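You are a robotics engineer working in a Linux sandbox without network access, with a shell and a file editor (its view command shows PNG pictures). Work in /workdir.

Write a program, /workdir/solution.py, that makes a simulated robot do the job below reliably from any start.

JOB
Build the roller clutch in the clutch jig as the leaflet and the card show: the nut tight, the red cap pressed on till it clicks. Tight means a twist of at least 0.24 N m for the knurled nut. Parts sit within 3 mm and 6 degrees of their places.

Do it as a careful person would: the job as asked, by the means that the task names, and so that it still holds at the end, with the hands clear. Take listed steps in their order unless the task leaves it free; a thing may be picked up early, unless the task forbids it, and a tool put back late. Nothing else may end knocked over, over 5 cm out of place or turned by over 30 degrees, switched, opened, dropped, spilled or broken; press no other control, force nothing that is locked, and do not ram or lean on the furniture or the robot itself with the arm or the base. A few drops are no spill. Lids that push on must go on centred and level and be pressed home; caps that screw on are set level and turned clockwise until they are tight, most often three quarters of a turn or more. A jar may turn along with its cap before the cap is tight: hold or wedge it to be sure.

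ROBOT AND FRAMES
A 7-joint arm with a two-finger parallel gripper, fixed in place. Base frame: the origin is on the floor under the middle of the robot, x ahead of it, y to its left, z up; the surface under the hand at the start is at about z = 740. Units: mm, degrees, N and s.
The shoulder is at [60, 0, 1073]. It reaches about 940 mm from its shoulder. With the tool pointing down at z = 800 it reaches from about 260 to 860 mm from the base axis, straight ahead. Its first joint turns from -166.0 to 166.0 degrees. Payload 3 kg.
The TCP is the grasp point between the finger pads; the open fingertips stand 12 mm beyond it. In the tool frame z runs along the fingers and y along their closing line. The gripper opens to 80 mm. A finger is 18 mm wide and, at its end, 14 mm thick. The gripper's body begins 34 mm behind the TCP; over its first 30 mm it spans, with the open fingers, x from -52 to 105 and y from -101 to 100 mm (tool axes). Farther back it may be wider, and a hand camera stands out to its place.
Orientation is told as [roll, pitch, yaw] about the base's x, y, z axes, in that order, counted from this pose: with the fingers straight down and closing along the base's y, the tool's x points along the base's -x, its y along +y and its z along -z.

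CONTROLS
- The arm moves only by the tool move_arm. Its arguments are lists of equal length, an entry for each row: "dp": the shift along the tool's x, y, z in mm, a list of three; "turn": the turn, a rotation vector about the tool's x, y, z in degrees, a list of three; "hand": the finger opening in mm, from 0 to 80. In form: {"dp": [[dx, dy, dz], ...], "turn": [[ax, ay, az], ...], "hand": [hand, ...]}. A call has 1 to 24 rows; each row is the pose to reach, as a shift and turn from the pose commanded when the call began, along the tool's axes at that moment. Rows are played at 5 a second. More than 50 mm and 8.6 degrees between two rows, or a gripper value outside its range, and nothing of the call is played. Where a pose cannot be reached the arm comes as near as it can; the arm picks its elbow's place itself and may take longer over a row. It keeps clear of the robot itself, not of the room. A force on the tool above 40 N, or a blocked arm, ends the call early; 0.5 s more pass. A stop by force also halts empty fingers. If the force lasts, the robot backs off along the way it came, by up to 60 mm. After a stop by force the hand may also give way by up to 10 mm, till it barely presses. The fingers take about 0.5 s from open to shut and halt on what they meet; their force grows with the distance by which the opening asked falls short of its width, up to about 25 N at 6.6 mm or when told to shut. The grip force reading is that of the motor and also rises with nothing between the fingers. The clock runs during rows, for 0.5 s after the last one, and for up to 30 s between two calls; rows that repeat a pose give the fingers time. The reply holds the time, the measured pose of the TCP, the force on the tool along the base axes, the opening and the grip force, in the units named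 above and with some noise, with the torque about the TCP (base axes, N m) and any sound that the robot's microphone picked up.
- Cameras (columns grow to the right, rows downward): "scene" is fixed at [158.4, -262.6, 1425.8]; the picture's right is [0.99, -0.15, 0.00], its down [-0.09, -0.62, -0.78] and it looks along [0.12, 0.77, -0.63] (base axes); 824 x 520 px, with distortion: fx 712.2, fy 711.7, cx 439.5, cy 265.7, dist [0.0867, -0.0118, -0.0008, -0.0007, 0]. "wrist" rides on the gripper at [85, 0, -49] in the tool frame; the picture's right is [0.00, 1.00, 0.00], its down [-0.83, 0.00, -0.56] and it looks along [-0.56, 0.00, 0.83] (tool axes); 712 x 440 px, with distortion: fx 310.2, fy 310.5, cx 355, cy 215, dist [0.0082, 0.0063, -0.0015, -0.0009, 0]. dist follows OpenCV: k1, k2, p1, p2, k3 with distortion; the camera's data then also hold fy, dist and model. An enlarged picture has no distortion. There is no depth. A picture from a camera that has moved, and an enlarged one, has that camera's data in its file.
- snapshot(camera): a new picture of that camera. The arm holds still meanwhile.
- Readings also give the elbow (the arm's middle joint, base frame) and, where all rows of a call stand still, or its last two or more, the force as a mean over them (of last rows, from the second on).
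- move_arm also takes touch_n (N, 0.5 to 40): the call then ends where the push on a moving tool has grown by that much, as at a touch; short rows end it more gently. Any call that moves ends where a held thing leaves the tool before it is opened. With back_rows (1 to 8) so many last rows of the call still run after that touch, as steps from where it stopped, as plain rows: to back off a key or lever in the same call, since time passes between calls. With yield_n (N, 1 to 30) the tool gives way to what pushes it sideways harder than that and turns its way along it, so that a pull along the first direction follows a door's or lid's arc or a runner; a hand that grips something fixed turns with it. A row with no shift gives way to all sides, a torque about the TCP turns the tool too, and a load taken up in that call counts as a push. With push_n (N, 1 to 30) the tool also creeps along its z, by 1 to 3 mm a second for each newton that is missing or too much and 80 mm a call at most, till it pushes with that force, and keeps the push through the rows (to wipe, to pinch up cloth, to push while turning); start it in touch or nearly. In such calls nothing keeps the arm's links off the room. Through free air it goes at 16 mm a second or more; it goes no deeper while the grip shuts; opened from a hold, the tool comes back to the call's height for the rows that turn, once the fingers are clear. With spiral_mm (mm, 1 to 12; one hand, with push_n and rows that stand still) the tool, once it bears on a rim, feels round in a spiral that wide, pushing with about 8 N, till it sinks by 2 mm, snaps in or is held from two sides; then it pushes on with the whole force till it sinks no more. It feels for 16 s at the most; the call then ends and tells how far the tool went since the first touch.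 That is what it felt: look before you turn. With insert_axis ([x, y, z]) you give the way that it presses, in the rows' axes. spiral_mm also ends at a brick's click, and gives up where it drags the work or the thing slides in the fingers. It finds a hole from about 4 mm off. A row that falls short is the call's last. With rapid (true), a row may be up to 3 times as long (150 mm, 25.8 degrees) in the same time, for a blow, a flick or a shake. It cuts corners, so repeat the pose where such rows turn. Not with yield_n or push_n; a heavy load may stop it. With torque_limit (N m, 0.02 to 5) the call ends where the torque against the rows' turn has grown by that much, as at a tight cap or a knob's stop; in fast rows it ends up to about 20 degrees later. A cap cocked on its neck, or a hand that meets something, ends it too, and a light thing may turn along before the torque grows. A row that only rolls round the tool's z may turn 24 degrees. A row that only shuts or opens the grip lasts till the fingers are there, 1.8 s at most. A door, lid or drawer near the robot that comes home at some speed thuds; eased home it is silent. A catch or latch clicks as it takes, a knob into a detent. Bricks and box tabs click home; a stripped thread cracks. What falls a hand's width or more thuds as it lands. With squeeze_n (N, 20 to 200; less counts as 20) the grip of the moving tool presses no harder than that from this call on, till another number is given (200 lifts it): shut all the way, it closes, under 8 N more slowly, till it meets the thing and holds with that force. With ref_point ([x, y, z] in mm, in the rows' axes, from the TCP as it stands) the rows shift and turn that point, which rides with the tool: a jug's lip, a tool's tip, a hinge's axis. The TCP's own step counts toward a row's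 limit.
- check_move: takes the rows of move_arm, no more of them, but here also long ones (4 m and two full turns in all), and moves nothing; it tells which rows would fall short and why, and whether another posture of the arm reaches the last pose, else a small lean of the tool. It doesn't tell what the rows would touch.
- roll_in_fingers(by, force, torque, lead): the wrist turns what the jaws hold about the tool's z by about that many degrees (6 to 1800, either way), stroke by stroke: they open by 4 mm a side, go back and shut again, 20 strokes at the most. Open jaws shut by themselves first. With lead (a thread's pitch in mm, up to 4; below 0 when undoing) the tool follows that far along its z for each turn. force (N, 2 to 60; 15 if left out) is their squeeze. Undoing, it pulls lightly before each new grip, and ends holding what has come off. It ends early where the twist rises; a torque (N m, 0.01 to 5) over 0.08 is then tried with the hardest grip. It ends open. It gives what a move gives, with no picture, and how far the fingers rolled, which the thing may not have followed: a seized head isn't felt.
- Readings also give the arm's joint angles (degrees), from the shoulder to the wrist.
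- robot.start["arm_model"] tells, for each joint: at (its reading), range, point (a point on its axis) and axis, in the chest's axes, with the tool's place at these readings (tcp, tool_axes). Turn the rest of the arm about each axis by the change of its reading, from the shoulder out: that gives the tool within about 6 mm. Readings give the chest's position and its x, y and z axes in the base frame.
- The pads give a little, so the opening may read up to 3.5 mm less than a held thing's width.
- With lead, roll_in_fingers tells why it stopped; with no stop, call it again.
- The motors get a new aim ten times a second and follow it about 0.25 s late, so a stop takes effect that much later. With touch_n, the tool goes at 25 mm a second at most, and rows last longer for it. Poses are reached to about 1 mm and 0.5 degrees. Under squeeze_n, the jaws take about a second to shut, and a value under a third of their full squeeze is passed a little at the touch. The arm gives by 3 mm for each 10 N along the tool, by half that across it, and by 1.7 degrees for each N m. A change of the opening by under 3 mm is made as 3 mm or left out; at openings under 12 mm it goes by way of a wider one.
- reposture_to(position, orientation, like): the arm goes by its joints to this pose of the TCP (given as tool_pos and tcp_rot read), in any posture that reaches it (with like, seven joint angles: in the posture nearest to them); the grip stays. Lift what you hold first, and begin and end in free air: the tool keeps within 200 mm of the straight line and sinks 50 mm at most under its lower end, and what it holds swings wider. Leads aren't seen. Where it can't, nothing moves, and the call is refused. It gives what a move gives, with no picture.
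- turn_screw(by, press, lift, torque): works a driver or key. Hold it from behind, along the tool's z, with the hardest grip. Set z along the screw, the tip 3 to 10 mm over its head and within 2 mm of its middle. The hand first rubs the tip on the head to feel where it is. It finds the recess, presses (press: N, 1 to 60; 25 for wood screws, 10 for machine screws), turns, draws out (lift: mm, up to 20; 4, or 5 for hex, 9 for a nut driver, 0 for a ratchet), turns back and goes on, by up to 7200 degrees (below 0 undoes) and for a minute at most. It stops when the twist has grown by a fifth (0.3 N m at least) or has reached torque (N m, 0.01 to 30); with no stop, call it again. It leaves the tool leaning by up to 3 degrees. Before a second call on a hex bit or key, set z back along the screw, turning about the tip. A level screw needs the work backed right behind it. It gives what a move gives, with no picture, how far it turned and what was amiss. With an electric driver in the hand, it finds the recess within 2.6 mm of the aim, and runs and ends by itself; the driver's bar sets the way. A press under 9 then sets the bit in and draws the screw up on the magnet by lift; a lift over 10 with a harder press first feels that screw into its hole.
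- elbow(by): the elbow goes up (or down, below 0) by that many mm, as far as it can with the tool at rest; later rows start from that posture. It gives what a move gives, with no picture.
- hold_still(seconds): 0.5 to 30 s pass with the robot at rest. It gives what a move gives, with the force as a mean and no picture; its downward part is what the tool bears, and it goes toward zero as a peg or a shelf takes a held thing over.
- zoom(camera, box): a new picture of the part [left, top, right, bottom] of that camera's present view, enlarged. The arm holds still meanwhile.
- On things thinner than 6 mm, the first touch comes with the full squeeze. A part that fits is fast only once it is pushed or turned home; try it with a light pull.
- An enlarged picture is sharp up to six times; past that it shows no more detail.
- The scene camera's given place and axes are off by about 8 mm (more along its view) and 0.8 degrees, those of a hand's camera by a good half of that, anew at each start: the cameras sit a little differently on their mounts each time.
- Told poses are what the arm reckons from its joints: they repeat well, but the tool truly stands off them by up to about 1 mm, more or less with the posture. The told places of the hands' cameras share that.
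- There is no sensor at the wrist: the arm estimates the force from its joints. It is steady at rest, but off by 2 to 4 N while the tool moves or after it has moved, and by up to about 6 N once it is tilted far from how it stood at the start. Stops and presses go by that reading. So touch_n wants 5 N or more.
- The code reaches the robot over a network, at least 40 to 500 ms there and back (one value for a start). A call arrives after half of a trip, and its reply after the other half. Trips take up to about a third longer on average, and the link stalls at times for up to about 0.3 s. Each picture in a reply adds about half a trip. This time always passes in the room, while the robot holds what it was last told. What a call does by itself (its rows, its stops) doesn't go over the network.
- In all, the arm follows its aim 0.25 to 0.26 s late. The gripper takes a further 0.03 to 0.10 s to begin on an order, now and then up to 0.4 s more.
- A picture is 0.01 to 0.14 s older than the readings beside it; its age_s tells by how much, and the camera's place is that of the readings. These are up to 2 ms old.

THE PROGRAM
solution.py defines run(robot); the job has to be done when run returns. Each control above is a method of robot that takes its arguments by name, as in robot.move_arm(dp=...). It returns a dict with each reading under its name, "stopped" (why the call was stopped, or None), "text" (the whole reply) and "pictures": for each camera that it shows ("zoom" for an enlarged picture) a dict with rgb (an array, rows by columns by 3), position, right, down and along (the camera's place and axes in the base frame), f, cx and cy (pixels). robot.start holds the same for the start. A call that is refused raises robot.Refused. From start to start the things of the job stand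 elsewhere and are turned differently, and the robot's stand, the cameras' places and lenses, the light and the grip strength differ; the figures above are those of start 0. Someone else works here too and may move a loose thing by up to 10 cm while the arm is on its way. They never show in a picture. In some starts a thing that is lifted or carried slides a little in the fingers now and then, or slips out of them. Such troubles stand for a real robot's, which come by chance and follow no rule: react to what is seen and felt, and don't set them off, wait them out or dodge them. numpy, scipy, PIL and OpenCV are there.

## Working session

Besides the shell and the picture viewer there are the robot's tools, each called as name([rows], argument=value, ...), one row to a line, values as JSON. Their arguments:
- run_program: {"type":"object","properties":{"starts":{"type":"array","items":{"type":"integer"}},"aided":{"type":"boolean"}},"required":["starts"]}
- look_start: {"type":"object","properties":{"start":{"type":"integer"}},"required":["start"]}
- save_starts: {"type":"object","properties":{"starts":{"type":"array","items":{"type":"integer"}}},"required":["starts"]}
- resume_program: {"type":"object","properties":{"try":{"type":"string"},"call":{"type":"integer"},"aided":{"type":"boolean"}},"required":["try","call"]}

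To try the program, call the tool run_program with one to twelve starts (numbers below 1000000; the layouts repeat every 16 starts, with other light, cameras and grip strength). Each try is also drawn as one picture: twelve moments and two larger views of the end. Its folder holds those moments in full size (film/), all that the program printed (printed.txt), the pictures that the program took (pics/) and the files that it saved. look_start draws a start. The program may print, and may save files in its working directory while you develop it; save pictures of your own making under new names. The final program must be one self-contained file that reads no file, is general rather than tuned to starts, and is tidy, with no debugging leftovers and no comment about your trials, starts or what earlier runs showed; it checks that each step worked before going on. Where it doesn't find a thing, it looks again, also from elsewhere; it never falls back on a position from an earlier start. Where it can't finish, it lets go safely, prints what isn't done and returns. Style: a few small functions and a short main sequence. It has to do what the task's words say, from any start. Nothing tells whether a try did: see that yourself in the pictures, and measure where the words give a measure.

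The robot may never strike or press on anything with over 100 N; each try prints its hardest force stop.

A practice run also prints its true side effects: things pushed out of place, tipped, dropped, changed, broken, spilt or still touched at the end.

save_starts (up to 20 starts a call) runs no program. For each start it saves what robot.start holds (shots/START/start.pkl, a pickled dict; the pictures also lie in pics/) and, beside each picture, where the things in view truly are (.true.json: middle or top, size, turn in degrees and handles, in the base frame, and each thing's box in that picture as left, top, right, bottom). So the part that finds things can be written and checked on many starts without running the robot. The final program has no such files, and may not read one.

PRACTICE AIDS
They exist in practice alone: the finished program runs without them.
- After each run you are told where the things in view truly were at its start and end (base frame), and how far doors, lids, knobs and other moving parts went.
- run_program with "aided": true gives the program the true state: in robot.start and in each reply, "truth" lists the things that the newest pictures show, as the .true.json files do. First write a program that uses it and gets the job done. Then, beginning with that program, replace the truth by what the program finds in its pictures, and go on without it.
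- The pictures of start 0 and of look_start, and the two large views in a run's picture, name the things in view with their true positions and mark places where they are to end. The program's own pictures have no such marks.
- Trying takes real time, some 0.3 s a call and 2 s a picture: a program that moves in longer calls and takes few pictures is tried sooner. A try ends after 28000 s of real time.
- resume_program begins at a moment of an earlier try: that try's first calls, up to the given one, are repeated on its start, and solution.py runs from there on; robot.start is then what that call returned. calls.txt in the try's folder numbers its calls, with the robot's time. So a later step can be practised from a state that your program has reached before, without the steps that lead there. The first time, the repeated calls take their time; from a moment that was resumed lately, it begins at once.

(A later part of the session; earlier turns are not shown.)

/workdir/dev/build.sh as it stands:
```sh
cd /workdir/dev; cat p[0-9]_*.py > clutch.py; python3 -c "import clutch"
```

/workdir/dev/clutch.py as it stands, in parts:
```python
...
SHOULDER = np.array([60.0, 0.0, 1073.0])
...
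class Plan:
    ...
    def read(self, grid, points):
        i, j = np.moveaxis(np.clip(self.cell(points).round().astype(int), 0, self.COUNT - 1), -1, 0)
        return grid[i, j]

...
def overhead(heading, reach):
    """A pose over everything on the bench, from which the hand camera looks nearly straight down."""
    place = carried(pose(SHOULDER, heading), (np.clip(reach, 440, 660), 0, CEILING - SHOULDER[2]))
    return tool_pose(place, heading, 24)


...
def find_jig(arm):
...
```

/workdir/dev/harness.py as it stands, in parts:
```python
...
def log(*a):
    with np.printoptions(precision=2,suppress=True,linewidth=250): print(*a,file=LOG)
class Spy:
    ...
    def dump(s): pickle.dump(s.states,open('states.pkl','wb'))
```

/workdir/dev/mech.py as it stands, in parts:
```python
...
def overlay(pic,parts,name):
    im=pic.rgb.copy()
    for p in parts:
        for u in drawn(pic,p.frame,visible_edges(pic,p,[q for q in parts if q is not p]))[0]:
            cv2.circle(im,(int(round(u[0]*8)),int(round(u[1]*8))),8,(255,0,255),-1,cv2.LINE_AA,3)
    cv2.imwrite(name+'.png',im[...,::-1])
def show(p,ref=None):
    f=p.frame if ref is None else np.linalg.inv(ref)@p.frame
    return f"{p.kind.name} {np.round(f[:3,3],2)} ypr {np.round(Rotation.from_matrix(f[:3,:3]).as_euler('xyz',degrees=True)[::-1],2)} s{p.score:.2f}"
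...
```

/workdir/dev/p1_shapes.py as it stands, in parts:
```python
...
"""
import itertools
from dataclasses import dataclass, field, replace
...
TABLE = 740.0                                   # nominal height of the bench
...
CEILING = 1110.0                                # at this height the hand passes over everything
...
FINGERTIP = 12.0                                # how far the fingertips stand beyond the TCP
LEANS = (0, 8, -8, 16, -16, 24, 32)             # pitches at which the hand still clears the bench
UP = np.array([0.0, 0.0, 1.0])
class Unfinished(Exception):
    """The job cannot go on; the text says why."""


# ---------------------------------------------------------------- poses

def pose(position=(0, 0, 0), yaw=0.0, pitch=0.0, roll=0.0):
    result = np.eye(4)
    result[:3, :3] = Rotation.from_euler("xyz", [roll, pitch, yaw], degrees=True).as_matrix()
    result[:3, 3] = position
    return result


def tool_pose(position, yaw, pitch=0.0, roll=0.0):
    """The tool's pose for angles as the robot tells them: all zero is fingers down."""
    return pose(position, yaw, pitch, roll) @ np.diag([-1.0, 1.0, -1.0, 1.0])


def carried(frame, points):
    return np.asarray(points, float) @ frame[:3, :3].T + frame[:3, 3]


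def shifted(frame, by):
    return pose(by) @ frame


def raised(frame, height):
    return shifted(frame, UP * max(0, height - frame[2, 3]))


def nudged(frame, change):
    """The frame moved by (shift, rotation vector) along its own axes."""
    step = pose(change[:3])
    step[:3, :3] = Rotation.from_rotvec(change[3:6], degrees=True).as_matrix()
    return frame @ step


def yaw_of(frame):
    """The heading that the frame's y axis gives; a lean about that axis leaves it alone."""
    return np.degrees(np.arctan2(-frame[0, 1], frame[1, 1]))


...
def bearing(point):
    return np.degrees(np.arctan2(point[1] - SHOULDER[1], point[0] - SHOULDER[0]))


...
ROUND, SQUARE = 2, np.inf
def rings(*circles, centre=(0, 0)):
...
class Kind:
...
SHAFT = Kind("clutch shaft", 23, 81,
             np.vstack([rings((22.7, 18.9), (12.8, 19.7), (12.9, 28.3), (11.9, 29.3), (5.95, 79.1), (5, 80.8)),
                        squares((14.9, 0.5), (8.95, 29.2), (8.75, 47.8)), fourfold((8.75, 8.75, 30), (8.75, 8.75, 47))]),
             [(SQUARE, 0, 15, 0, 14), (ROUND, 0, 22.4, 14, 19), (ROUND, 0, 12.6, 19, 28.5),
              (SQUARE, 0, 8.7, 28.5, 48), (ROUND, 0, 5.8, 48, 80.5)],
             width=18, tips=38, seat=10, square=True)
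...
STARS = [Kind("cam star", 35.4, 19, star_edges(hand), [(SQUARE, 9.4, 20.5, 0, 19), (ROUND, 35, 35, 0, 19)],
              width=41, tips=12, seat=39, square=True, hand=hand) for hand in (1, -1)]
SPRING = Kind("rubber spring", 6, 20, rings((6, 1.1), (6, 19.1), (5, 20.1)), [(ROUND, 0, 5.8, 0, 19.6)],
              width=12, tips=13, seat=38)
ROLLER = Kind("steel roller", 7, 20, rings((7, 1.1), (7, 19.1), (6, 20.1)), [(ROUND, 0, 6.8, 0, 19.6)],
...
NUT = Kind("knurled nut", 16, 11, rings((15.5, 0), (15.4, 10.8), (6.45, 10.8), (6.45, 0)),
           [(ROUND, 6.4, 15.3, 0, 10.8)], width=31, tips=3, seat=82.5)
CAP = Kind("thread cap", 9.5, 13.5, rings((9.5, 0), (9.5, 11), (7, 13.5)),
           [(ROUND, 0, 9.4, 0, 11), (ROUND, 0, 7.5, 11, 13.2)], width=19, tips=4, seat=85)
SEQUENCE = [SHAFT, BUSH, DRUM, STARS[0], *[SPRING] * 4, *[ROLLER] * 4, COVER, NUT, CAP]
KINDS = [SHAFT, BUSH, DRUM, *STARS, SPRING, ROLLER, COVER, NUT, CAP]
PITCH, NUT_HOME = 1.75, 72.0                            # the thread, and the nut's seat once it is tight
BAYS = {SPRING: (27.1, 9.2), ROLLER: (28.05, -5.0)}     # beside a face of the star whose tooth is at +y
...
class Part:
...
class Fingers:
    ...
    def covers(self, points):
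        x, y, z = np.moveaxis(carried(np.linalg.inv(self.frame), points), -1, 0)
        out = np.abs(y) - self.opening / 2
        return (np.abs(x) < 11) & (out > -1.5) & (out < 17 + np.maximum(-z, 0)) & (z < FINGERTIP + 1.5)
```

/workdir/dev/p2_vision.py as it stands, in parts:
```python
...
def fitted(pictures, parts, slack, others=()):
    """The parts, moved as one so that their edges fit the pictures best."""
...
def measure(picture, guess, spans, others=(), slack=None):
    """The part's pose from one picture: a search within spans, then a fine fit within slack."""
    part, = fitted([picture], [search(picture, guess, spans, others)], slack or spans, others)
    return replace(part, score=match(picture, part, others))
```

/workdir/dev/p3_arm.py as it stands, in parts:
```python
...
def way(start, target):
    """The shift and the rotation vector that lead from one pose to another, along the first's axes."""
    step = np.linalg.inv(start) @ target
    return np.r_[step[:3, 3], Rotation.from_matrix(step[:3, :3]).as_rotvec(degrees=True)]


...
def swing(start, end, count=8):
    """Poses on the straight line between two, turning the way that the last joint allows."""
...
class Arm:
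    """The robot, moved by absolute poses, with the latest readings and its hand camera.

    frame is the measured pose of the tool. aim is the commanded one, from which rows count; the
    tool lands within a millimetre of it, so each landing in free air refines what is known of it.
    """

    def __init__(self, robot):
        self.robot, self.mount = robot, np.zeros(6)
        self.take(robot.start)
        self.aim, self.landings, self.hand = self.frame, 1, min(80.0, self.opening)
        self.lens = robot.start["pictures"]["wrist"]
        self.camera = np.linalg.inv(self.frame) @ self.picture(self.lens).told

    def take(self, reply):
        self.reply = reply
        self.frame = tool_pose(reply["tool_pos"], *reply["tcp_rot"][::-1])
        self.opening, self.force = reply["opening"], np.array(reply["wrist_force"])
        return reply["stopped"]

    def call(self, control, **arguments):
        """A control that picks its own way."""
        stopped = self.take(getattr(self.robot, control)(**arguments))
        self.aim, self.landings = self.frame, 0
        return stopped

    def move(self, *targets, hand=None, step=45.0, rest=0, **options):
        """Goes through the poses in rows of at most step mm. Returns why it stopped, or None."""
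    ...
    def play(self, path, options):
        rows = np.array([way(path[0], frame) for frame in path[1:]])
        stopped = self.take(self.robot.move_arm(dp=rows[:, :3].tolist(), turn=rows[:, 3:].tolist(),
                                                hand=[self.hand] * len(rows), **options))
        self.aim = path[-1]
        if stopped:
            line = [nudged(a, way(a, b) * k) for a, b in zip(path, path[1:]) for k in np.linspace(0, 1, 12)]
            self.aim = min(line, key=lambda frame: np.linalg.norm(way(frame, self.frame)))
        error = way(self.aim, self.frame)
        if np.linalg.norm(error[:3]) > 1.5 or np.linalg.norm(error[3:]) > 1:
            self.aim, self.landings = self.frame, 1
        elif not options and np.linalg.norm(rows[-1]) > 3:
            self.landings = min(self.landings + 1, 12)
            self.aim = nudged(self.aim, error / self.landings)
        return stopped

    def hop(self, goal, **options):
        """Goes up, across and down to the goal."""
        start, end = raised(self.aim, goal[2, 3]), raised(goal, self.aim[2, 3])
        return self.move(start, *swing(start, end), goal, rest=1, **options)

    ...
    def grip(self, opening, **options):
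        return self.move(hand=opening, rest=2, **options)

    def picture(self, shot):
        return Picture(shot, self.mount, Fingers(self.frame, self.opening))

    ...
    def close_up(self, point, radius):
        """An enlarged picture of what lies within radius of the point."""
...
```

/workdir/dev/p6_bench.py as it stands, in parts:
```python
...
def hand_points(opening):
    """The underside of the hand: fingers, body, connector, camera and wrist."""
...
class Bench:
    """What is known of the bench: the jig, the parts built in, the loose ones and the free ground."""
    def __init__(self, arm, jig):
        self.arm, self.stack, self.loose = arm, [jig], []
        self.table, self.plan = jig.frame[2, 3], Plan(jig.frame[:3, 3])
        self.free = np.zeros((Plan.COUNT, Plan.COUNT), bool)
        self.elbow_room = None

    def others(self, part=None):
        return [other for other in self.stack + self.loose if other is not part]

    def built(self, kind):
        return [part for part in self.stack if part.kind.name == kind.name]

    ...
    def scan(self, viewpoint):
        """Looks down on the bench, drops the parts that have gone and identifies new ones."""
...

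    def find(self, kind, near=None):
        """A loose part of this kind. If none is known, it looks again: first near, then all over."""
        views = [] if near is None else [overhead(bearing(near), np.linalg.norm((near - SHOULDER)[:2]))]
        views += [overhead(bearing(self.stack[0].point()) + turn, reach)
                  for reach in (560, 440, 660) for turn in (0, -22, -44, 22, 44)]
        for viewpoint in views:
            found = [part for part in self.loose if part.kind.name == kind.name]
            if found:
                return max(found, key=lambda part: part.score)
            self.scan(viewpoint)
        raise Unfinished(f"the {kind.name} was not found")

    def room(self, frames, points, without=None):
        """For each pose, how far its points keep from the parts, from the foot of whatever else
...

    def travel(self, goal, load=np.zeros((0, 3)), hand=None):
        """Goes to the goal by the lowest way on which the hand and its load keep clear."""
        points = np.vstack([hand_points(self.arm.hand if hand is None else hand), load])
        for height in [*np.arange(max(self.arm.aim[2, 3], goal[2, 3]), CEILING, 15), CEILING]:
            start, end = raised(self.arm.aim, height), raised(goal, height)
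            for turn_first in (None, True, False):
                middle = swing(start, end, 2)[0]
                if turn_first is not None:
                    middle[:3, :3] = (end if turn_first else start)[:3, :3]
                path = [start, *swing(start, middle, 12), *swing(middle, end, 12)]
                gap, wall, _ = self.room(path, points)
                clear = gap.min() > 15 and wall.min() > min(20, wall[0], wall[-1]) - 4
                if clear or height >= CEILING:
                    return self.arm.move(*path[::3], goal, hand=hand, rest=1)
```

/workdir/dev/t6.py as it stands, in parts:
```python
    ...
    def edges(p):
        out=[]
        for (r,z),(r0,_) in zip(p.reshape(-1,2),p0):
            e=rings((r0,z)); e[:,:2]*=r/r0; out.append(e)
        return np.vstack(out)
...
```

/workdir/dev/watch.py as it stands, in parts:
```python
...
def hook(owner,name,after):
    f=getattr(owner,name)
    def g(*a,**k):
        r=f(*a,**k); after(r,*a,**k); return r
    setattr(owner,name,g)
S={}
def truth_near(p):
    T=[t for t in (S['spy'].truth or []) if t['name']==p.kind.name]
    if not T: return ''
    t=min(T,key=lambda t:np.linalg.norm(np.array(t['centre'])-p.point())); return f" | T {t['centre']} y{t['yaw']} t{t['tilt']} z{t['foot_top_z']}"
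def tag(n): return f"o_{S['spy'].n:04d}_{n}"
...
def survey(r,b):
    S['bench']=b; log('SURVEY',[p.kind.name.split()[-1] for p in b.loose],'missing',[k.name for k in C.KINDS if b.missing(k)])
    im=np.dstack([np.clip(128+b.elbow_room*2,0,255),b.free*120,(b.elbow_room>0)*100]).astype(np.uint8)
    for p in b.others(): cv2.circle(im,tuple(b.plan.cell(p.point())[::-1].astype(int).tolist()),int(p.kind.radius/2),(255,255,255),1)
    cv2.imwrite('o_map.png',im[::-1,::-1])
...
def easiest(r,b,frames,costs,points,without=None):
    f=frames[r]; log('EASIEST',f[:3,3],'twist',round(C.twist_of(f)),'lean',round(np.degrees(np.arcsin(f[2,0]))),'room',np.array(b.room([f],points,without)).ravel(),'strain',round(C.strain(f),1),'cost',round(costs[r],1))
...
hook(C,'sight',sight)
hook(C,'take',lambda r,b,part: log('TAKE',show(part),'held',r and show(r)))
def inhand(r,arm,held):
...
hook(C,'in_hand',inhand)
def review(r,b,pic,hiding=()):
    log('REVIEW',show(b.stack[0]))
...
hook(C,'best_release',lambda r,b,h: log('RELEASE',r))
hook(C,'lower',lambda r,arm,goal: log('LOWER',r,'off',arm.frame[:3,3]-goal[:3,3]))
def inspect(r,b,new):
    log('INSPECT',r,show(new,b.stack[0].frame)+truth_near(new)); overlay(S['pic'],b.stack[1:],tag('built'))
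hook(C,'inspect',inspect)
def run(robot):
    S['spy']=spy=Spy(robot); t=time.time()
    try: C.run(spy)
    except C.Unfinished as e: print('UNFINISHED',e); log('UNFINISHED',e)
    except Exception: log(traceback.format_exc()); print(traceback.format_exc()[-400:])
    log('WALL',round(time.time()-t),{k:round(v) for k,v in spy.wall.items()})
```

```bash
cd /workdir/dev; python3 - <<'E'
import re
def sub(f,a,b,n=1):
    s=open(f).read(); assert s.count(a)>=1,(f,a); open(f,'w').write(s.replace(a,b) if n==0 else s.replace(a,b,n))
sub('p1_shapes.py','''    """The job cannot go on; the text says why."""
''','''    """The job cannot go on; the text says why."""


class Dropped(Unfinished):
    """The held part has slipped out of the fingers."""
''')
sub('p1_shapes.py','''SPRING = Kind("rubber spring", 6, 20, rings((6, 1.1), (6, 19.1), (5, 20.1)), [(ROUND, 0, 5.8, 0, 19.6)],
              width=12, tips=13, seat=38)''','''SPRING = Kind("rubber spring", 6, 20, rings((6, 1.1), (5.8, 7.5), (5.8, 14.9), (6, 19.1), (5, 20.1)),
              [(ROUND, 0, 5.7, 0, 19.6)], width=12, tips=13, seat=38)''')
sub('p1_shapes.py','(out > -1.5)','(out > -0.6)')
sub('p3_arm.py','''    tool lands within a millimetre of it, so each landing in free air refines what is known of it.
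''','''    tool lands within a millimetre of it, so each landing in free air refines what is known of it.
    held is the part in the fingers, with its pose in the tool's frame.
''')
sub('p3_arm.py','''        self.robot, self.mount = robot, np.zeros(6)
''','''        self.robot, self.mount, self.held, self.heard = robot, np.zeros(6), None, []
''')
sub('p3_arm.py','''        return reply["stopped"]
''','''        if reply.get("heard"):
            self.heard.append(str(reply["heard"]))
        return reply["stopped"]
''')
sub('p3_arm.py','''            self.aim = nudged(self.aim, error / self.landings)
        return stopped
''','''            self.aim = nudged(self.aim, error / self.landings)
        if self.held and (self.opening < 0.4 * self.held.kind.width or "left the tool" in (stopped or "")):
            name, self.held = self.held.kind.name, None
            raise Dropped(f"the {name} slipped out of the fingers")
        return stopped
''')
sub('p3_arm.py','''    def picture(self, shot):''','''    def release(self, gap):
        """Opens the fingers by this much and forgets the held part."""
        width, self.held = self.held.kind.width, None
        self.grip(width + gap)

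    def picture(self, shot):''')
sub('p6_bench.py','''        for viewpoint in views:
            found = [part for part in self.loose if part.kind.name == kind.name]
            if found:
                return max(found, key=lambda part: part.score)
            self.scan(viewpoint)
        raise Unfinished(f"the {kind.name} was not found")
''','''        while not (found := [part for part in self.loose if part.kind.name == kind.name]):
            if not views:
                raise Unfinished(f"the {kind.name} was not found")
            self.scan(views.pop(0))
        return max(found, key=lambda part: part.score)
''')
s=open('p6_bench.py').read()
s=s[:s.index('    def travel(')]+'''    def route(self, goal, points):
        """The lowest way to the goal on which these points of the hand keep clear."""
        for height in [*np.arange(max(self.arm.aim[2, 3], goal[2, 3]), CEILING, 15), CEILING]:
            start, end = raised(self.arm.aim, height), raised(goal, height)
            for turn_first in (None, True, False):
                middle = swing(start, end, 2)[0]
                if turn_first is not None:
                    middle[:3, :3] = (end if turn_first else start)[:3, :3]
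                path = [start, *swing(start, middle, 12), *swing(middle, end, 12)]
                gap, wall, _ = self.room(path, points)
                if height >= CEILING or (gap.min() > 15 and wall.min() > min(20, wall[0], wall[-1]) - 4):
                    return [*path[::3], goal]

    def travel(self, goal, hand=None):
        """Takes the hand and what it holds to the goal; if it does not get there, by a higher way."""
        arm, points = self.arm, hand_points(self.arm.hand if hand is None else hand)
        if arm.held:
            points = np.vstack([points, carried(arm.held.frame, arm.held.kind.edges[::4, :3])])
        for _ in range(2):
            if not arm.move(*self.route(goal, points), hand=hand, rest=1) and np.abs(way(arm.frame, goal)).max() < 3:
                return
            arm.move(raised(arm.aim, CEILING))
        raise Unfinished("the way is blocked")
'''
open('p6_bench.py','w').write(s)
E
cat > p7_job.py <<'E'


# ---------------------------------------------------------------- picking a part

def best_hold(bench, part):
    """The tool's pose in the part's own frame for the grip that leaves the hand most room."""
    kind, holds, costs = part.kind, [], []
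    for yaw, lean, side in itertools.product(range(0, 360, 90 if kind.square else 15), LEANS,
                                             (1, -1) if kind.aside else (1,)):
        height = kind.tips + 3 + 9 * abs(np.sin(np.radians(lean)))
        holds.append(tool_pose(UP * height, yaw, lean) @ pose((0, side * kind.aside, 3 - FINGERTIP)))
        costs.append(0.4 * abs(lean) + 2 * (lean != 0))
    return holds[bench.easiest([part.frame @ hold for hold in holds], costs, hand_points(kind.width + 12), part)]


def sight(bench, part, span):
    """Measures a loose part anew. Returns the picture, or None if the part is not there."""
    picture = bench.arm.close_up(part.point(), part.kind.extent + span)
    seen = max((measure(picture, replace(part, kind=kind), (span, span, 0, 0, 0, span * kind.square),
                        bench.others(part)) for kind in KINDS if kind.name == part.kind.name),
               key=lambda part: part.score)
    if seen.score < 0.4:
        return None
    part.kind, part.frame = seen.kind, seen.frame
    return picture


def take(bench, part):
    """Grips a loose part. Returns whether it is in the fingers."""
    arm, kind, hold = bench.arm, part.kind, best_hold(bench, part)
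    bench.travel(shifted(part.frame @ hold, UP * 75), hand=80)
    pictures = [sight(bench, part, 8)]
    if pictures[-1]:
        arm.move(shifted(part.frame @ hold, UP * 18), hand=kind.width + 12, rest=1)
        pictures.append(sight(bench, part, 3))
    if not pictures[-1]:
        return False
    part.frame = fitted(pictures, [part], (2, 2, 0.5, 0, 0, 2 * kind.square), bench.others(part))[0].frame
    if arm.move(part.frame @ hold, step=6, touch_n=8):
        return False
    arm.grip(0)
    if not kind.width - 4 < arm.opening < kind.width + 2:
        arm.grip(kind.width + 12)
        return False
    held = np.linalg.inv(hold) @ pose(yaw=yaw_of(hold))
    held[[0, 2], 3] = (np.linalg.inv(arm.frame) @ part.frame)[[0, 2], 3]
    arm.held, bench.vacated = Part(part.kind, held), arm.frame
    return True


def put_back(bench):
    """Sets the held part down where it was taken from."""
    arm = bench.arm
    bench.travel(shifted(bench.vacated, UP * 25))
    arm.move(shifted(bench.vacated, -UP), step=3, touch_n=6)
    arm.release(12)
    arm.move(shifted(arm.aim, UP * 75), step=25)


# ---------------------------------------------------------------- building a part in

def place_of(bench, kind):
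    """Where the next part of this kind belongs."""
    host = bench.stack[0] if kind is SHAFT else bench.built(STARS[0] if kind in BAYS else SHAFT)[0]
    frame = host.frame @ pose((0, 0, kind.seat - host.kind.seat))
    if kind in BAYS:
        x, y = BAYS[kind]
        return frame @ pose(yaw=90 * len(bench.built(kind))) @ pose((x, host.kind.hand * y, 0))
    return frame


def review(bench, picture, hiding=()):
    """Shifts the jig and all in it to where this picture shows them."""
    for part, seen in zip(bench.stack, fitted([picture], bench.stack, (1, 1, 1, 0, 0, 0.2), [*bench.loose, *hiding])):
        part.frame = seen.frame


def best_release(bench, held):
    """The held part's turn in its place, and how high over that the fingers have to let go."""
    place, points = place_of(bench, held.kind), hand_points(held.kind.width + 6)
    turns, drops, frames = range(0, 360, 90 if held.kind.square else 15), [], []
    for turn in turns:
        frame = place @ pose(yaw=turn) @ np.linalg.inv(held.frame)
        gaps = bench.room([shifted(frame, UP * drop) for drop in range(20)], points)[0]
        drops.append(np.argmax(np.append(gaps > 0.6, True)))
        frames.append(shifted(frame, UP * (drops[-1] + 10)))
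    best = bench.easiest(frames, 5.0 * np.array(drops), points)
    return turns[best], drops[best]


def check_hold(arm):
    """Looks whether the held part has slid or turned in the fingers. Returns whether it was seen."""
    part = Part(arm.held.kind, arm.frame @ arm.held.frame)
    picture = arm.close_up(part.point(), part.kind.extent + 8)
    slid = measure(picture, part, (0, 0, 9, 0, 0, 0), slack=(0.3, 0.3, 2, 2, 1, 0))
    turned = measure(picture, part, (7, 0, 7, 0, 12, 0), slack=(2, 0.3, 2, 2, 3, 0))
    seen = turned if turned.score > slid.score + 0.12 else slid
    if seen.score > 0.35 and np.abs(way(part.frame, seen.frame)).max() > 2:
        arm.held.frame = np.linalg.inv(arm.frame) @ seen.frame
    return seen.score > 0.35


def lower(arm, goal, beyond):
    """Goes down by touch, feeling round for the way in if need be. Returns whether it got there."""
    if arm.move(shifted(goal, -UP * beyond), step=5, touch_n=7) and arm.frame[2, 3] > goal[2, 3] + 2.5:
        arm.move(rest=3, push_n=9, spiral_mm=3, insert_axis=(-arm.aim[2, :3]).tolist())
        if arm.frame[2, 3] < goal[2, 3] - beyond - 1:
            arm.move(raised(arm.frame, goal[2, 3]), step=5, rest=1)
    return arm.frame[2, 3] < goal[2, 3] + 2.5


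def set_in(bench):
    """Carries the held part to its place and lets go there. Returns it as it should then sit,
    or None, with the part still held, if it does not go in."""
    arm, held, kind = bench.arm, bench.arm.held, bench.arm.held.kind
    turn, drop = best_release(bench, held)
    top = max(part.point(1)[2] for part in bench.stack if kind not in BAYS or part.kind is not SHAFT)
    entry = top - place_of(bench, kind)[2, 3]

    def tool_at(height):
        return place_of(bench, kind) @ pose(UP * height, turn) @ np.linalg.inv(held.frame)

    bench.travel(tool_at(entry + 16))
    for _ in range(2):
        review(bench, arm.close_up(bench.stack[0].point(1), 85), [Part(kind, arm.frame @ held.frame)])
        if not check_hold(arm):
            break
        arm.move(tool_at(entry + 4), rest=1)
        if lower(arm, tool_at(drop), 0 if drop else 1):
            arm.release(6)
            arm.move(raised(arm.aim, tool_at(entry + 35)[2, 3]), step=25)
            return Part(kind, place_of(bench, kind) @ pose(yaw=turn))
        arm.move(raised(arm.aim, tool_at(entry + 16)[2, 3]), step=15, rest=1)
    return None


def inspect(bench, new):
    """Measures everything in the jig anew, and adds the new part if it sits in its place."""
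    arm = bench.arm
    arm.grip(80)
    picture = arm.close_up(bench.stack[0].point(1.5), 68)
    review(bench, picture, [new])
    bench.stack.append(new)
    for part in bench.stack[:0:-1]:
        span = 2.5 if part is new else 1
        seen = measure(picture, part, (span, span, 0, 0, 0, 4 * (part.kind in STARS)), bench.others(part),
                       slack=(1, 1, 0, 0, 0, 1.0 * part.kind.square))
        if seen.score > 0.35:
            part.frame = seen.frame
        part.score = seen.score
    if new.score <= 0.35:
        bench.stack.remove(new)
    return new in bench.stack


def build_in(bench, kind):
    """Finds a part of this kind and builds it in, starting over where it is moved or slips."""
    near = None
    for _ in range(10):
        part = bench.find(kind, near)
        taken, near = take(bench, part), part.point()
        bench.loose.remove(part)
        if not taken:
            continue
        try:
            if not (new := set_in(bench)):
                put_back(bench)
            elif inspect(bench, new):
                return
            else:
                raise Unfinished(f"the {kind.name} does not sit in its place")
        except Dropped:
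            near = bench.arm.frame[:3, 3]
    raise Unfinished(f"the {kind.name} does not go in")


# ---------------------------------------------------------------- the nut and the cap

def over_axis(bench, height):
    """The upright tool pose on the shaft's axis with the fingertips this high over the bench."""
    point = carried(bench.built(SHAFT)[0].frame, UP * (height + FINGERTIP - SHAFT.seat))
    return tool_pose(point, bearing(point) + 90)


def run_nut_down(bench):
    arm, foot = bench.arm, NUT.seat
    for _ in range(12):
        arm.hop(over_axis(bench, foot + 2), hand=47)
        stopped = arm.call("roll_in_fingers", by=360, force=15, torque=0.3, lead=PITCH)
        foot = max(NUT_HOME, foot - PITCH * arm.reply.get("fingers rolled", 0) / 360)
        if stopped and foot < NUT_HOME + 2:
            return


def torque_nut(bench):
    """Turns the nut until the twist has twice risen to the limit. Returns whether it did."""
    arm, firm = bench.arm, 0
    for _ in range(8):
        arm.hop(over_axis(bench, NUT_HOME + 1.5), hand=47)
        arm.grip(0)
        firm += bool(arm.move(*[arm.aim @ pose(yaw=2 * k) for k in range(1, 21)], torque_limit=0.36))
        arm.grip(47)
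        if firm == 2:
            return True
    return False


def tighten_nut(bench):
    arm = bench.arm
    bench.travel(over_axis(bench, 125), hand=47)
    review(bench, arm.close_up(bench.stack[0].point(1), 85))
    run_nut_down(bench)
    firm = torque_nut(bench)
    arm.move(over_axis(bench, 115))
    nut = bench.stack.pop()
    if not (inspect(bench, replace(nut, frame=shifted(nut.frame, UP * (NUT_HOME - NUT.seat)))) and firm):
        raise Unfinished("the nut is not tight")


def press_cap(bench):
    arm = bench.arm
    bench.travel(over_axis(bench, 125), hand=0)
    for force in (15, 22, 30):
        arm.move(over_axis(bench, CAP.seat + CAP.height + 3), rest=1)
        arm.move(over_axis(bench, CAP.seat + CAP.height - 12), step=1.5, touch_n=force)
        if any("snap" in sound or "click" in sound for sound in arm.heard):
            return
    raise Unfinished("the cap did not click")


# ---------------------------------------------------------------- the job

def assemble(bench):
    bench.survey()
    for kind in SEQUENCE:
        bench.arm.heard.clear()
        build_in(bench, kind)
        if kind is NUT:
            tighten_nut(bench)
    press_cap(bench)


def run(robot):
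    arm, bench = Arm(robot), None
    try:
        bench = Bench(arm, find_jig(arm))
        assemble(bench)
        print("The clutch is built: the nut is tight and the cap has clicked.")
    except (Unfinished, robot.Refused) as reason:
        left = SEQUENCE[len(bench.stack) - 1:] if bench else SEQUENCE
        print(f"Not done: {reason}. Not built in: {', '.join(kind.name for kind in left) or 'nothing'}.")
        if arm.held:
            with contextlib.suppress(Unfinished):
                put_back(bench)
    arm.move(raised(arm.aim, TABLE + 220), step=25)
E
sed -i 's/^import itertools$/import contextlib\nimport itertools/' p1_shapes.py
sed -i 's/        self.elbow_room = None/        self.elbow_room, self.vacated = None, None/' p6_bench.py
python3 - <<'E'
s=open('/workdir/dev/watch.py').read()
a=s.index("hook(C,'take'"); b=s.index("def review(")
s=s[:a]+'''hook(C,'take',lambda r,b,part: log('TAKE',r,show(part),'held',b.arm.held and show(b.arm.held)))
CASES=[]
def case(what,**k):
    p=S['pic']; q={a:b for a,b in p.shot.items() if a!='rgb'}; q['png']=cv2.imencode('.png',p.rgb)[1]
    CASES.append(dict(what=what,n=S['spy'].n,pic=q,mount=S['bench'].arm.mount,frame=p.fingers.frame,opening=p.fingers.opening,truth=S['spy'].truth,**k))
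PK=lambda p:([C.JIG,*C.KINDS].index(p.kind) if p.kind in [C.JIG,*C.KINDS] else -1,p.frame.copy())
_ch=C.check_hold
def check_hold(arm):
    before=arm.held.frame.copy(); r=_ch(arm); w=C.Part(arm.held.kind,arm.frame@arm.held.frame)
    log('INHAND',r,show(arm.held,before)+truth_near(w)); overlay(S['pic'],[w],tag('hand')); case('hand',held=(PK(arm.held)[0],before)); return r
C.check_hold=check_hold
hook(C,'put_back',lambda r,b: log('PUTBACK'))
'''+s[b:]
s=s.replace("lambda r,arm,goal: log('LOWER'","lambda r,arm,goal,beyond: log('LOWER'")
s=s.replace("overlay(S['pic'],b.stack[1:],tag('built'))","overlay(S['pic'],b.stack[1:]+[new]*(not r),tag('built')); case('built',stack=[PK(p) for p in b.stack],new=PK(new),ok=r)")
s=s.replace("    log('WALL'","    pickle.dump(CASES,open('cases.pkl','wb'))\n    log('WALL'")
s=s.replace("def run(robot):","""def dropped(self,*a):
    Exception.__init__(self,*a); log('EVENT',type(self).__name__,*a); print('event:',*a)
C.Unfinished.__init__=dropped
def run(robot):""")
open('/workdir/dev/watch.py','w').write(s)
E
sh build.sh; python3 -c "import watch"; rm -f log.txt
```

```text
(no output)
```

```bash
cd /workdir/dev; python3 - <<'E'
def sub(f,a,b,n=1):
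    s=open(f).read(); assert s.count(a)>=1,(f,a); open(f,'w').write(s.replace(a,b,n))
sub('p6_bench.py','''    def find(self, kind, near=None):
        """A loose part of this kind. If none is known, it looks again: first near, then all over."""
        views = [] if near is None else [overhead(bearing(near), np.linalg.norm((near - SHOULDER)[:2]))]
        views += [overhead(bearing(self.stack[0].point()) + turn, reach)
                  for reach in (560, 440, 660) for turn in (0, -22, -44, 22, 44)]
''','''    def find(self, kind):
        """A loose part of this kind. If none is known, it looks again all over the bench."""
        views = [overhead(bearing(self.stack[0].point()) + turn, reach)
                 for reach in (560, 440, 660) for turn in (0, -22, -44, 22, 44)]
''')
s=open('p7_job.py').read()
a=s.index("def build_in("); b=s.index("# ---------------------------------------------------------------- the nut")
s=s[:a]+'''def build_in(bench, kind):
    """Finds a part of this kind and builds it in, starting over where it is moved or slips."""
    for _ in range(10):
        part = bench.find(kind)
        taken, near = take(bench, part), part.point()
        bench.loose.remove(part)
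        try:
            if taken and (new := set_in(bench)):
                if inspect(bench, new):
                    return
                raise Unfinished(f"the {kind.name} does not sit in its place")
            if taken:
                put_back(bench)
        except Dropped:
            near = bench.arm.frame[:3, 3]
        bench.scan(overhead(bearing(near), np.linalg.norm((near - SHOULDER)[:2])))
    raise Unfinished(f"the {kind.name} does not go in")


'''+s[b:]
open('p7_job.py','w').write(s)
E
sh build.sh
```

```text
(no output)
```

run_program(starts=[5,6,7,8,9,10], aided=true)

```text
start 5: the program ran to its end; ended at 255 s after 172 calls; force stops 0; side effects: none; picture: runs/023_start5/film.png
truly, at the start (base frame, mm): clutch shaft middle [593.0, 390.0, 780.0], turned 99.0 degrees; bronze bush middle [654.0, 275.0, 744.0], turned 104.0 degrees; clutch drum middle [537.0, 488.0, 755.0], turned 75.0 degrees; cam star middle [384.0, 427.0, 750.0], turned -62.0 degrees; rubber spring middle [444.0, 340.0, 750.0], turned -88.0 degrees; steel roller middle [535.0, 162.0, 750.0], turned 61.0 degrees; rubber spring middle [417.0, 132.0, 750.0], turned -144.0 degrees; steel roller middle [535.0, 65.0, 750.0], turned -32.0 degrees; rubber spring middle [511.0, 286.0, 750.0], turned 96.0 degrees; steel roller middle [418.0, 16.0, 750.0], turned 117.0 degrees; rubber spring middle [363.0, 185.0, 750.0], turned -56.0 degrees; steel roller middle [505.0, 350.0, 750.0], turned -180.0 degrees; clutch cover middle [616.0, 11.0, 746.0], turned 135.0 degrees; knurled nut middle [479.0, 151.0, 745.0], turned 168.0 degrees; thread cap middle [576.0, 273.0, 747.0], turned 41.0 degrees
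truly, at the end (base frame, mm): clutch shaft middle [502.0, 225.0, 790.0], turned 90.0 degrees; bronze bush middle [502.0, 225.0, 774.0], turned 83.0 degrees; clutch drum middle [533.0, 351.0, 763.0], turned 24.0 degrees; cam star middle [384.0, 427.0, 750.0], turned -62.0 degrees; rubber spring middle [444.0, 340.0, 750.0], turned -88.0 degrees; steel roller middle [535.0, 162.0, 750.0], turned 61.0 degrees; rubber spring middle [417.0, 132.0, 750.0], turned -144.0 degrees; steel roller middle [535.0, 65.0, 750.0], turned -32.0 degrees; rubber spring middle [511.0, 286.0, 750.0], turned 96.0 degrees; steel roller middle [418.0, 16.0, 750.0], turned 117.0 degrees; rubber spring middle [363.0, 185.0, 750.0], turned -56.0 degrees; steel roller middle [499.0, 368.0, 747.0], turned -143.0 degrees; clutch cover middle [616.0, 11.0, 746.0], turned 135.0 degrees; knurled nut middle [479.0, 151.0, 745.0], turned 168.0 degrees; thread cap middle [576.0, 273.0, 747.0], turned 41.0 degrees; grey plug middle [319.0, 688.0, 747.0], turned -90.0 degrees
event: the clutch drum slipped out of the fingers
event: the clutch drum was not found
Not done: the clutch drum was not found. Not built in: clutch drum, cam star, rubber spring, rubber spring, rubber spring, rubber spring, steel roller, steel roller, steel roller, steel roller, clutch cover, knurled nut, thread cap.

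start 6: the program ran to its end; ended at 783 s after 365 calls; force stops 0; side effects: none; picture: runs/023_start6/film.png
truly, at the start (base frame, mm): clutch shaft middle [296.0, 435.0, 780.0], turned 129.0 degrees; bronze bush middle [420.0, 319.0, 744.0], turned -119.0 degrees; clutch drum middle [279.0, 806.0, 755.0], turned -72.0 degrees; cam star middle [119.0, 727.0, 750.0], turned 169.0 degrees; rubber spring middle [583.0, 466.0, 750.0], turned -43.0 degrees; steel roller middle [422.0, 420.0, 750.0], turned -68.0 degrees; rubber spring middle [505.0, 313.0, 750.0], turned -127.0 degrees; steel roller middle [622.0, 606.0, 750.0], turned -47.0 degrees; rubber spring middle [553.0, 547.0, 750.0], turned 104.0 degrees; steel roller middle [470.0, 413.0, 750.0], turned 141.0 degrees; rubber spring middle [632.0, 459.0, 750.0], turned -4.0 degrees; steel roller middle [543.0, 453.0, 750.0], turned -71.0 degrees; clutch cover middle [419.0, 742.0, 746.0], turned 126.0 degrees; knurled nut middle [367.0, 578.0, 745.0], turned -171.0 degrees; thread cap middle [540.0, 391.0, 747.0], turned -76.0 degrees
truly, at the end (base frame, mm): clutch shaft middle [443.0, 549.0, 790.0], turned 134.0 degrees; clutch drum middle [443.0, 550.0, 788.0], turned 137.0 degrees; steel roller middle [420.0, 534.0, 788.0], turned 156.0 degrees; clutch cover middle [443.0, 550.0, 805.0], turned -21.0 degrees; knurled nut middle [443.0, 549.0, 817.0], turned 100.0 degrees; thread cap middle [443.0, 549.0, 831.0], turned -61.0 degrees; clutch leaflet middle [663.0, 769.0, 873.0], turned -45.0 degrees
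event: the clutch drum slipped out of the fingers
The clutch is built: the nut is tight and the cap has clicked.

start 7: the program ran to its end; ended at 679 s after 346 calls; force stops 0; side effects: none; picture: runs/023_start7/film.png
truly, at the start (base frame, mm): clutch shaft middle [389.0, 314.0, 780.0], turned -45.0 degrees; bronze bush middle [409.0, 153.0, 744.0], turned 8.0 degrees; clutch drum middle [640.0, 298.0, 755.0], turned -79.0 degrees; cam star middle [511.0, 392.0, 750.0], turned 0.0 degrees; rubber spring middle [604.0, -149.0, 750.0], turned -53.0 degrees; steel roller middle [545.0, -114.0, 750.0], turned 93.0 degrees; rubber spring middle [545.0, 293.0, 750.0], turned -148.0 degrees; steel roller middle [672.0, -161.0, 750.0], turned -38.0 degrees; rubber spring middle [671.0, 10.0, 750.0], turned -137.0 degrees; steel roller middle [473.0, 163.0, 750.0], turned -177.0 degrees; rubber spring middle [635.0, -83.0, 750.0], turned -153.0 degrees; steel roller middle [616.0, 32.0, 750.0], turned 93.0 degrees; clutch cover middle [467.0, -57.0, 746.0], turned 22.0 degrees; knurled nut middle [677.0, 121.0, 745.0], turned -176.0 degrees; thread cap middle [631.0, 119.0, 747.0], turned -1.0 degrees; grey plug middle [369.0, 588.0, 747.0], turned -90.0 degrees
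truly, at the end (base frame, mm): clutch drum middle [553.0, 125.0, 788.0], turned -98.0 degrees; clutch cover middle [553.0, 125.0, 805.0], turned 35.0 degrees; knurled nut middle [552.0, 125.0, 817.0], turned 158.0 degrees; thread cap middle [552.0, 125.0, 832.0], turned -169.0 degrees; clutch leaflet middle [852.0, 82.0, 873.0], turned -88.0 degrees
The clutch is built: the nut is tight and the cap has clicked.

start 8: the program ran to its end; ended at 588 s after 338 calls; force stops 0; side effects: none; picture: runs/023_start8/film.png
truly, at the start (base frame, mm): clutch shaft middle [349.0, 335.0, 780.0], turned -51.0 degrees; bronze bush middle [500.0, -16.0, 744.0], turned -56.0 degrees; clutch drum middle [454.0, 420.0, 755.0], turned 76.0 degrees; cam star middle [376.0, 156.0, 750.0], turned 3.0 degrees; rubber spring middle [407.0, 305.0, 750.0], turned 107.0 degrees; steel roller middle [535.0, 269.0, 750.0], turned -126.0 degrees; rubber spring middle [546.0, -98.0, 750.0], turned -117.0 degrees; steel roller middle [579.0, -43.0, 750.0], turned -180.0 degrees; rubber spring middle [342.0, 222.0, 750.0], turned 109.0 degrees; steel roller middle [361.0, 98.0, 750.0], turned 86.0 degrees; rubber spring middle [474.0, -161.0, 750.0], turned -63.0 degrees; steel roller middle [434.0, 68.0, 750.0], turned -45.0 degrees; clutch cover middle [628.0, 231.0, 746.0], turned -146.0 degrees; knurled nut middle [369.0, 50.0, 745.0], turned -90.0 degrees; thread cap middle [319.0, -141.0, 747.0], turned -1.0 degrees; clutch leaflet middle [815.0, 115.0, 873.0], turned -94.0 degrees
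truly, at the end (base frame, mm): clutch drum middle [502.0, 124.0, 788.0], turned 44.0 degrees; steel roller middle [497.0, 97.0, 788.0], turned -121.0 degrees; clutch cover middle [502.0, 124.0, 805.0], turned -148.0 degrees; knurled nut middle [502.0, 125.0, 817.0], turned -102.0 degrees; thread cap middle [502.0, 125.0, 831.0], turned 59.0 degrees; clutch leaflet middle [815.0, 115.0, 873.0], turned -94.0 degrees; clutch card middle [730.0, 471.0, 829.0], turned -75.0 degrees
The clutch is built: the nut is tight and the cap has clicked.

start 9: the program ran to its end; ended at 670 s after 361 calls; force stops 0; side effects: none; picture: runs/023_start9/film.png
truly, at the start (base frame, mm): clutch shaft middle [29.0, 557.0, 780.0], turned 165.0 degrees; bronze bush middle [158.0, 496.0, 744.0], turned 58.0 degrees; clutch drum middle [94.0, 829.0, 755.0], turned 132.0 degrees; cam star middle [131.0, 711.0, 750.0], turned 46.0 degrees; rubber spring middle [424.0, 337.0, 750.0], turned 114.0 degrees; steel roller middle [157.0, 427.0, 750.0], turned -35.0 degrees; rubber spring middle [359.0, 615.0, 750.0], turned -130.0 degrees; steel roller middle [328.0, 484.0, 750.0], turned -46.0 degrees; rubber spring middle [433.0, 515.0, 750.0], turned -92.0 degrees; steel roller middle [290.0, 660.0, 750.0], turned 86.0 degrees; rubber spring middle [245.0, 514.0, 750.0], turned 180.0 degrees; steel roller middle [359.0, 546.0, 750.0], turned -22.0 degrees; clutch cover middle [232.0, 784.0, 746.0], turned -134.0 degrees; knurled nut middle [305.0, 397.0, 745.0], turned 109.0 degrees; thread cap middle [332.0, 578.0, 747.0], turned 158.0 degrees
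truly, at the end (base frame, mm): clutch drum middle [232.0, 621.0, 788.0], turned 86.0 degrees; steel roller middle [247.0, 597.0, 788.0], turned -8.0 degrees; clutch cover middle [231.0, 621.0, 805.0], turned -135.0 degrees; knurled nut middle [231.0, 620.0, 817.0], turned 108.0 degrees; thread cap middle [231.0, 620.0, 831.0], turned -141.0 degrees; clutch leaflet middle [464.0, 825.0, 873.0], turned -48.0 degrees; clutch card middle [154.0, 1010.0, 829.0], turned -65.0 degrees
event: the bronze bush slipped out of the fingers
event: the steel roller slipped out of the fingers
The clutch is built: the nut is tight and the cap has clicked.

start 10: the program ran to its end; ended at 242 s after 152 calls; force stops 0; side effects: none; picture: runs/023_start10/film.png
truly, at the start (base frame, mm): clutch shaft middle [234.0, 563.0, 780.0], turned 50.0 degrees; bronze bush middle [87.0, 471.0, 744.0], turned -4.0 degrees; clutch drum middle [238.0, 769.0, 755.0], turned 31.0 degrees; cam star middle [97.0, 583.0, 750.0], turned -146.0 degrees; rubber spring middle [503.0, 567.0, 750.0], turned 156.0 degrees; steel roller middle [493.0, 402.0, 750.0], turned -93.0 degrees; rubber spring middle [452.0, 521.0, 750.0], turned -127.0 degrees; steel roller middle [403.0, 479.0, 750.0], turned -159.0 degrees; rubber spring middle [145.0, 526.0, 750.0], turned -15.0 degrees; steel roller middle [283.0, 371.0, 750.0], turned 45.0 degrees; rubber spring middle [531.0, 330.0, 750.0], turned 169.0 degrees; steel roller middle [429.0, 419.0, 750.0], turned 127.0 degrees; clutch cover middle [220.0, 414.0, 746.0], turned -93.0 degrees; knurled nut middle [450.0, 305.0, 745.0], turned -19.0 degrees; thread cap middle [570.0, 450.0, 747.0], turned -29.0 degrees
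truly, at the end (base frame, mm): clutch shaft middle [232.0, 561.0, 780.0], turned 52.0 degrees; bronze bush middle [87.0, 471.0, 744.0], turned -4.0 degrees; clutch drum middle [238.0, 769.0, 755.0], turned 31.0 degrees; cam star middle [97.0, 583.0, 750.0], turned -146.0 degrees; rubber spring middle [503.0, 567.0, 750.0], turned 156.0 degrees; steel roller middle [493.0, 402.0, 750.0], turned -93.0 degrees; rubber spring middle [452.0, 521.0, 750.0], turned -127.0 degrees; steel roller middle [403.0, 479.0, 750.0], turned -159.0 degrees; rubber spring middle [145.0, 526.0, 750.0], turned -15.0 degrees; steel roller middle [283.0, 371.0, 750.0], turned 45.0 degrees; rubber spring middle [531.0, 330.0, 750.0], turned 169.0 degrees; steel roller middle [429.0, 419.0, 750.0], turned 127.0 degrees; clutch cover middle [220.0, 414.0, 746.0], turned -93.0 degrees; knurled nut middle [450.0, 305.0, 745.0], turned -19.0 degrees; thread cap middle [570.0, 450.0, 747.0], turned -29.0 degrees; clutch leaflet middle [549.0, 706.0, 873.0], turned -47.0 degrees
event: the clutch shaft does not go in
Not done: the clutch shaft does not go in. Not built in: clutch shaft, bronze bush, clutch drum, cam star, rubber spring, rubber spring, rubber spring, rubber spring, steel roller, steel roller, steel roller, steel roller, clutch cover, knurled nut, thread cap.
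```

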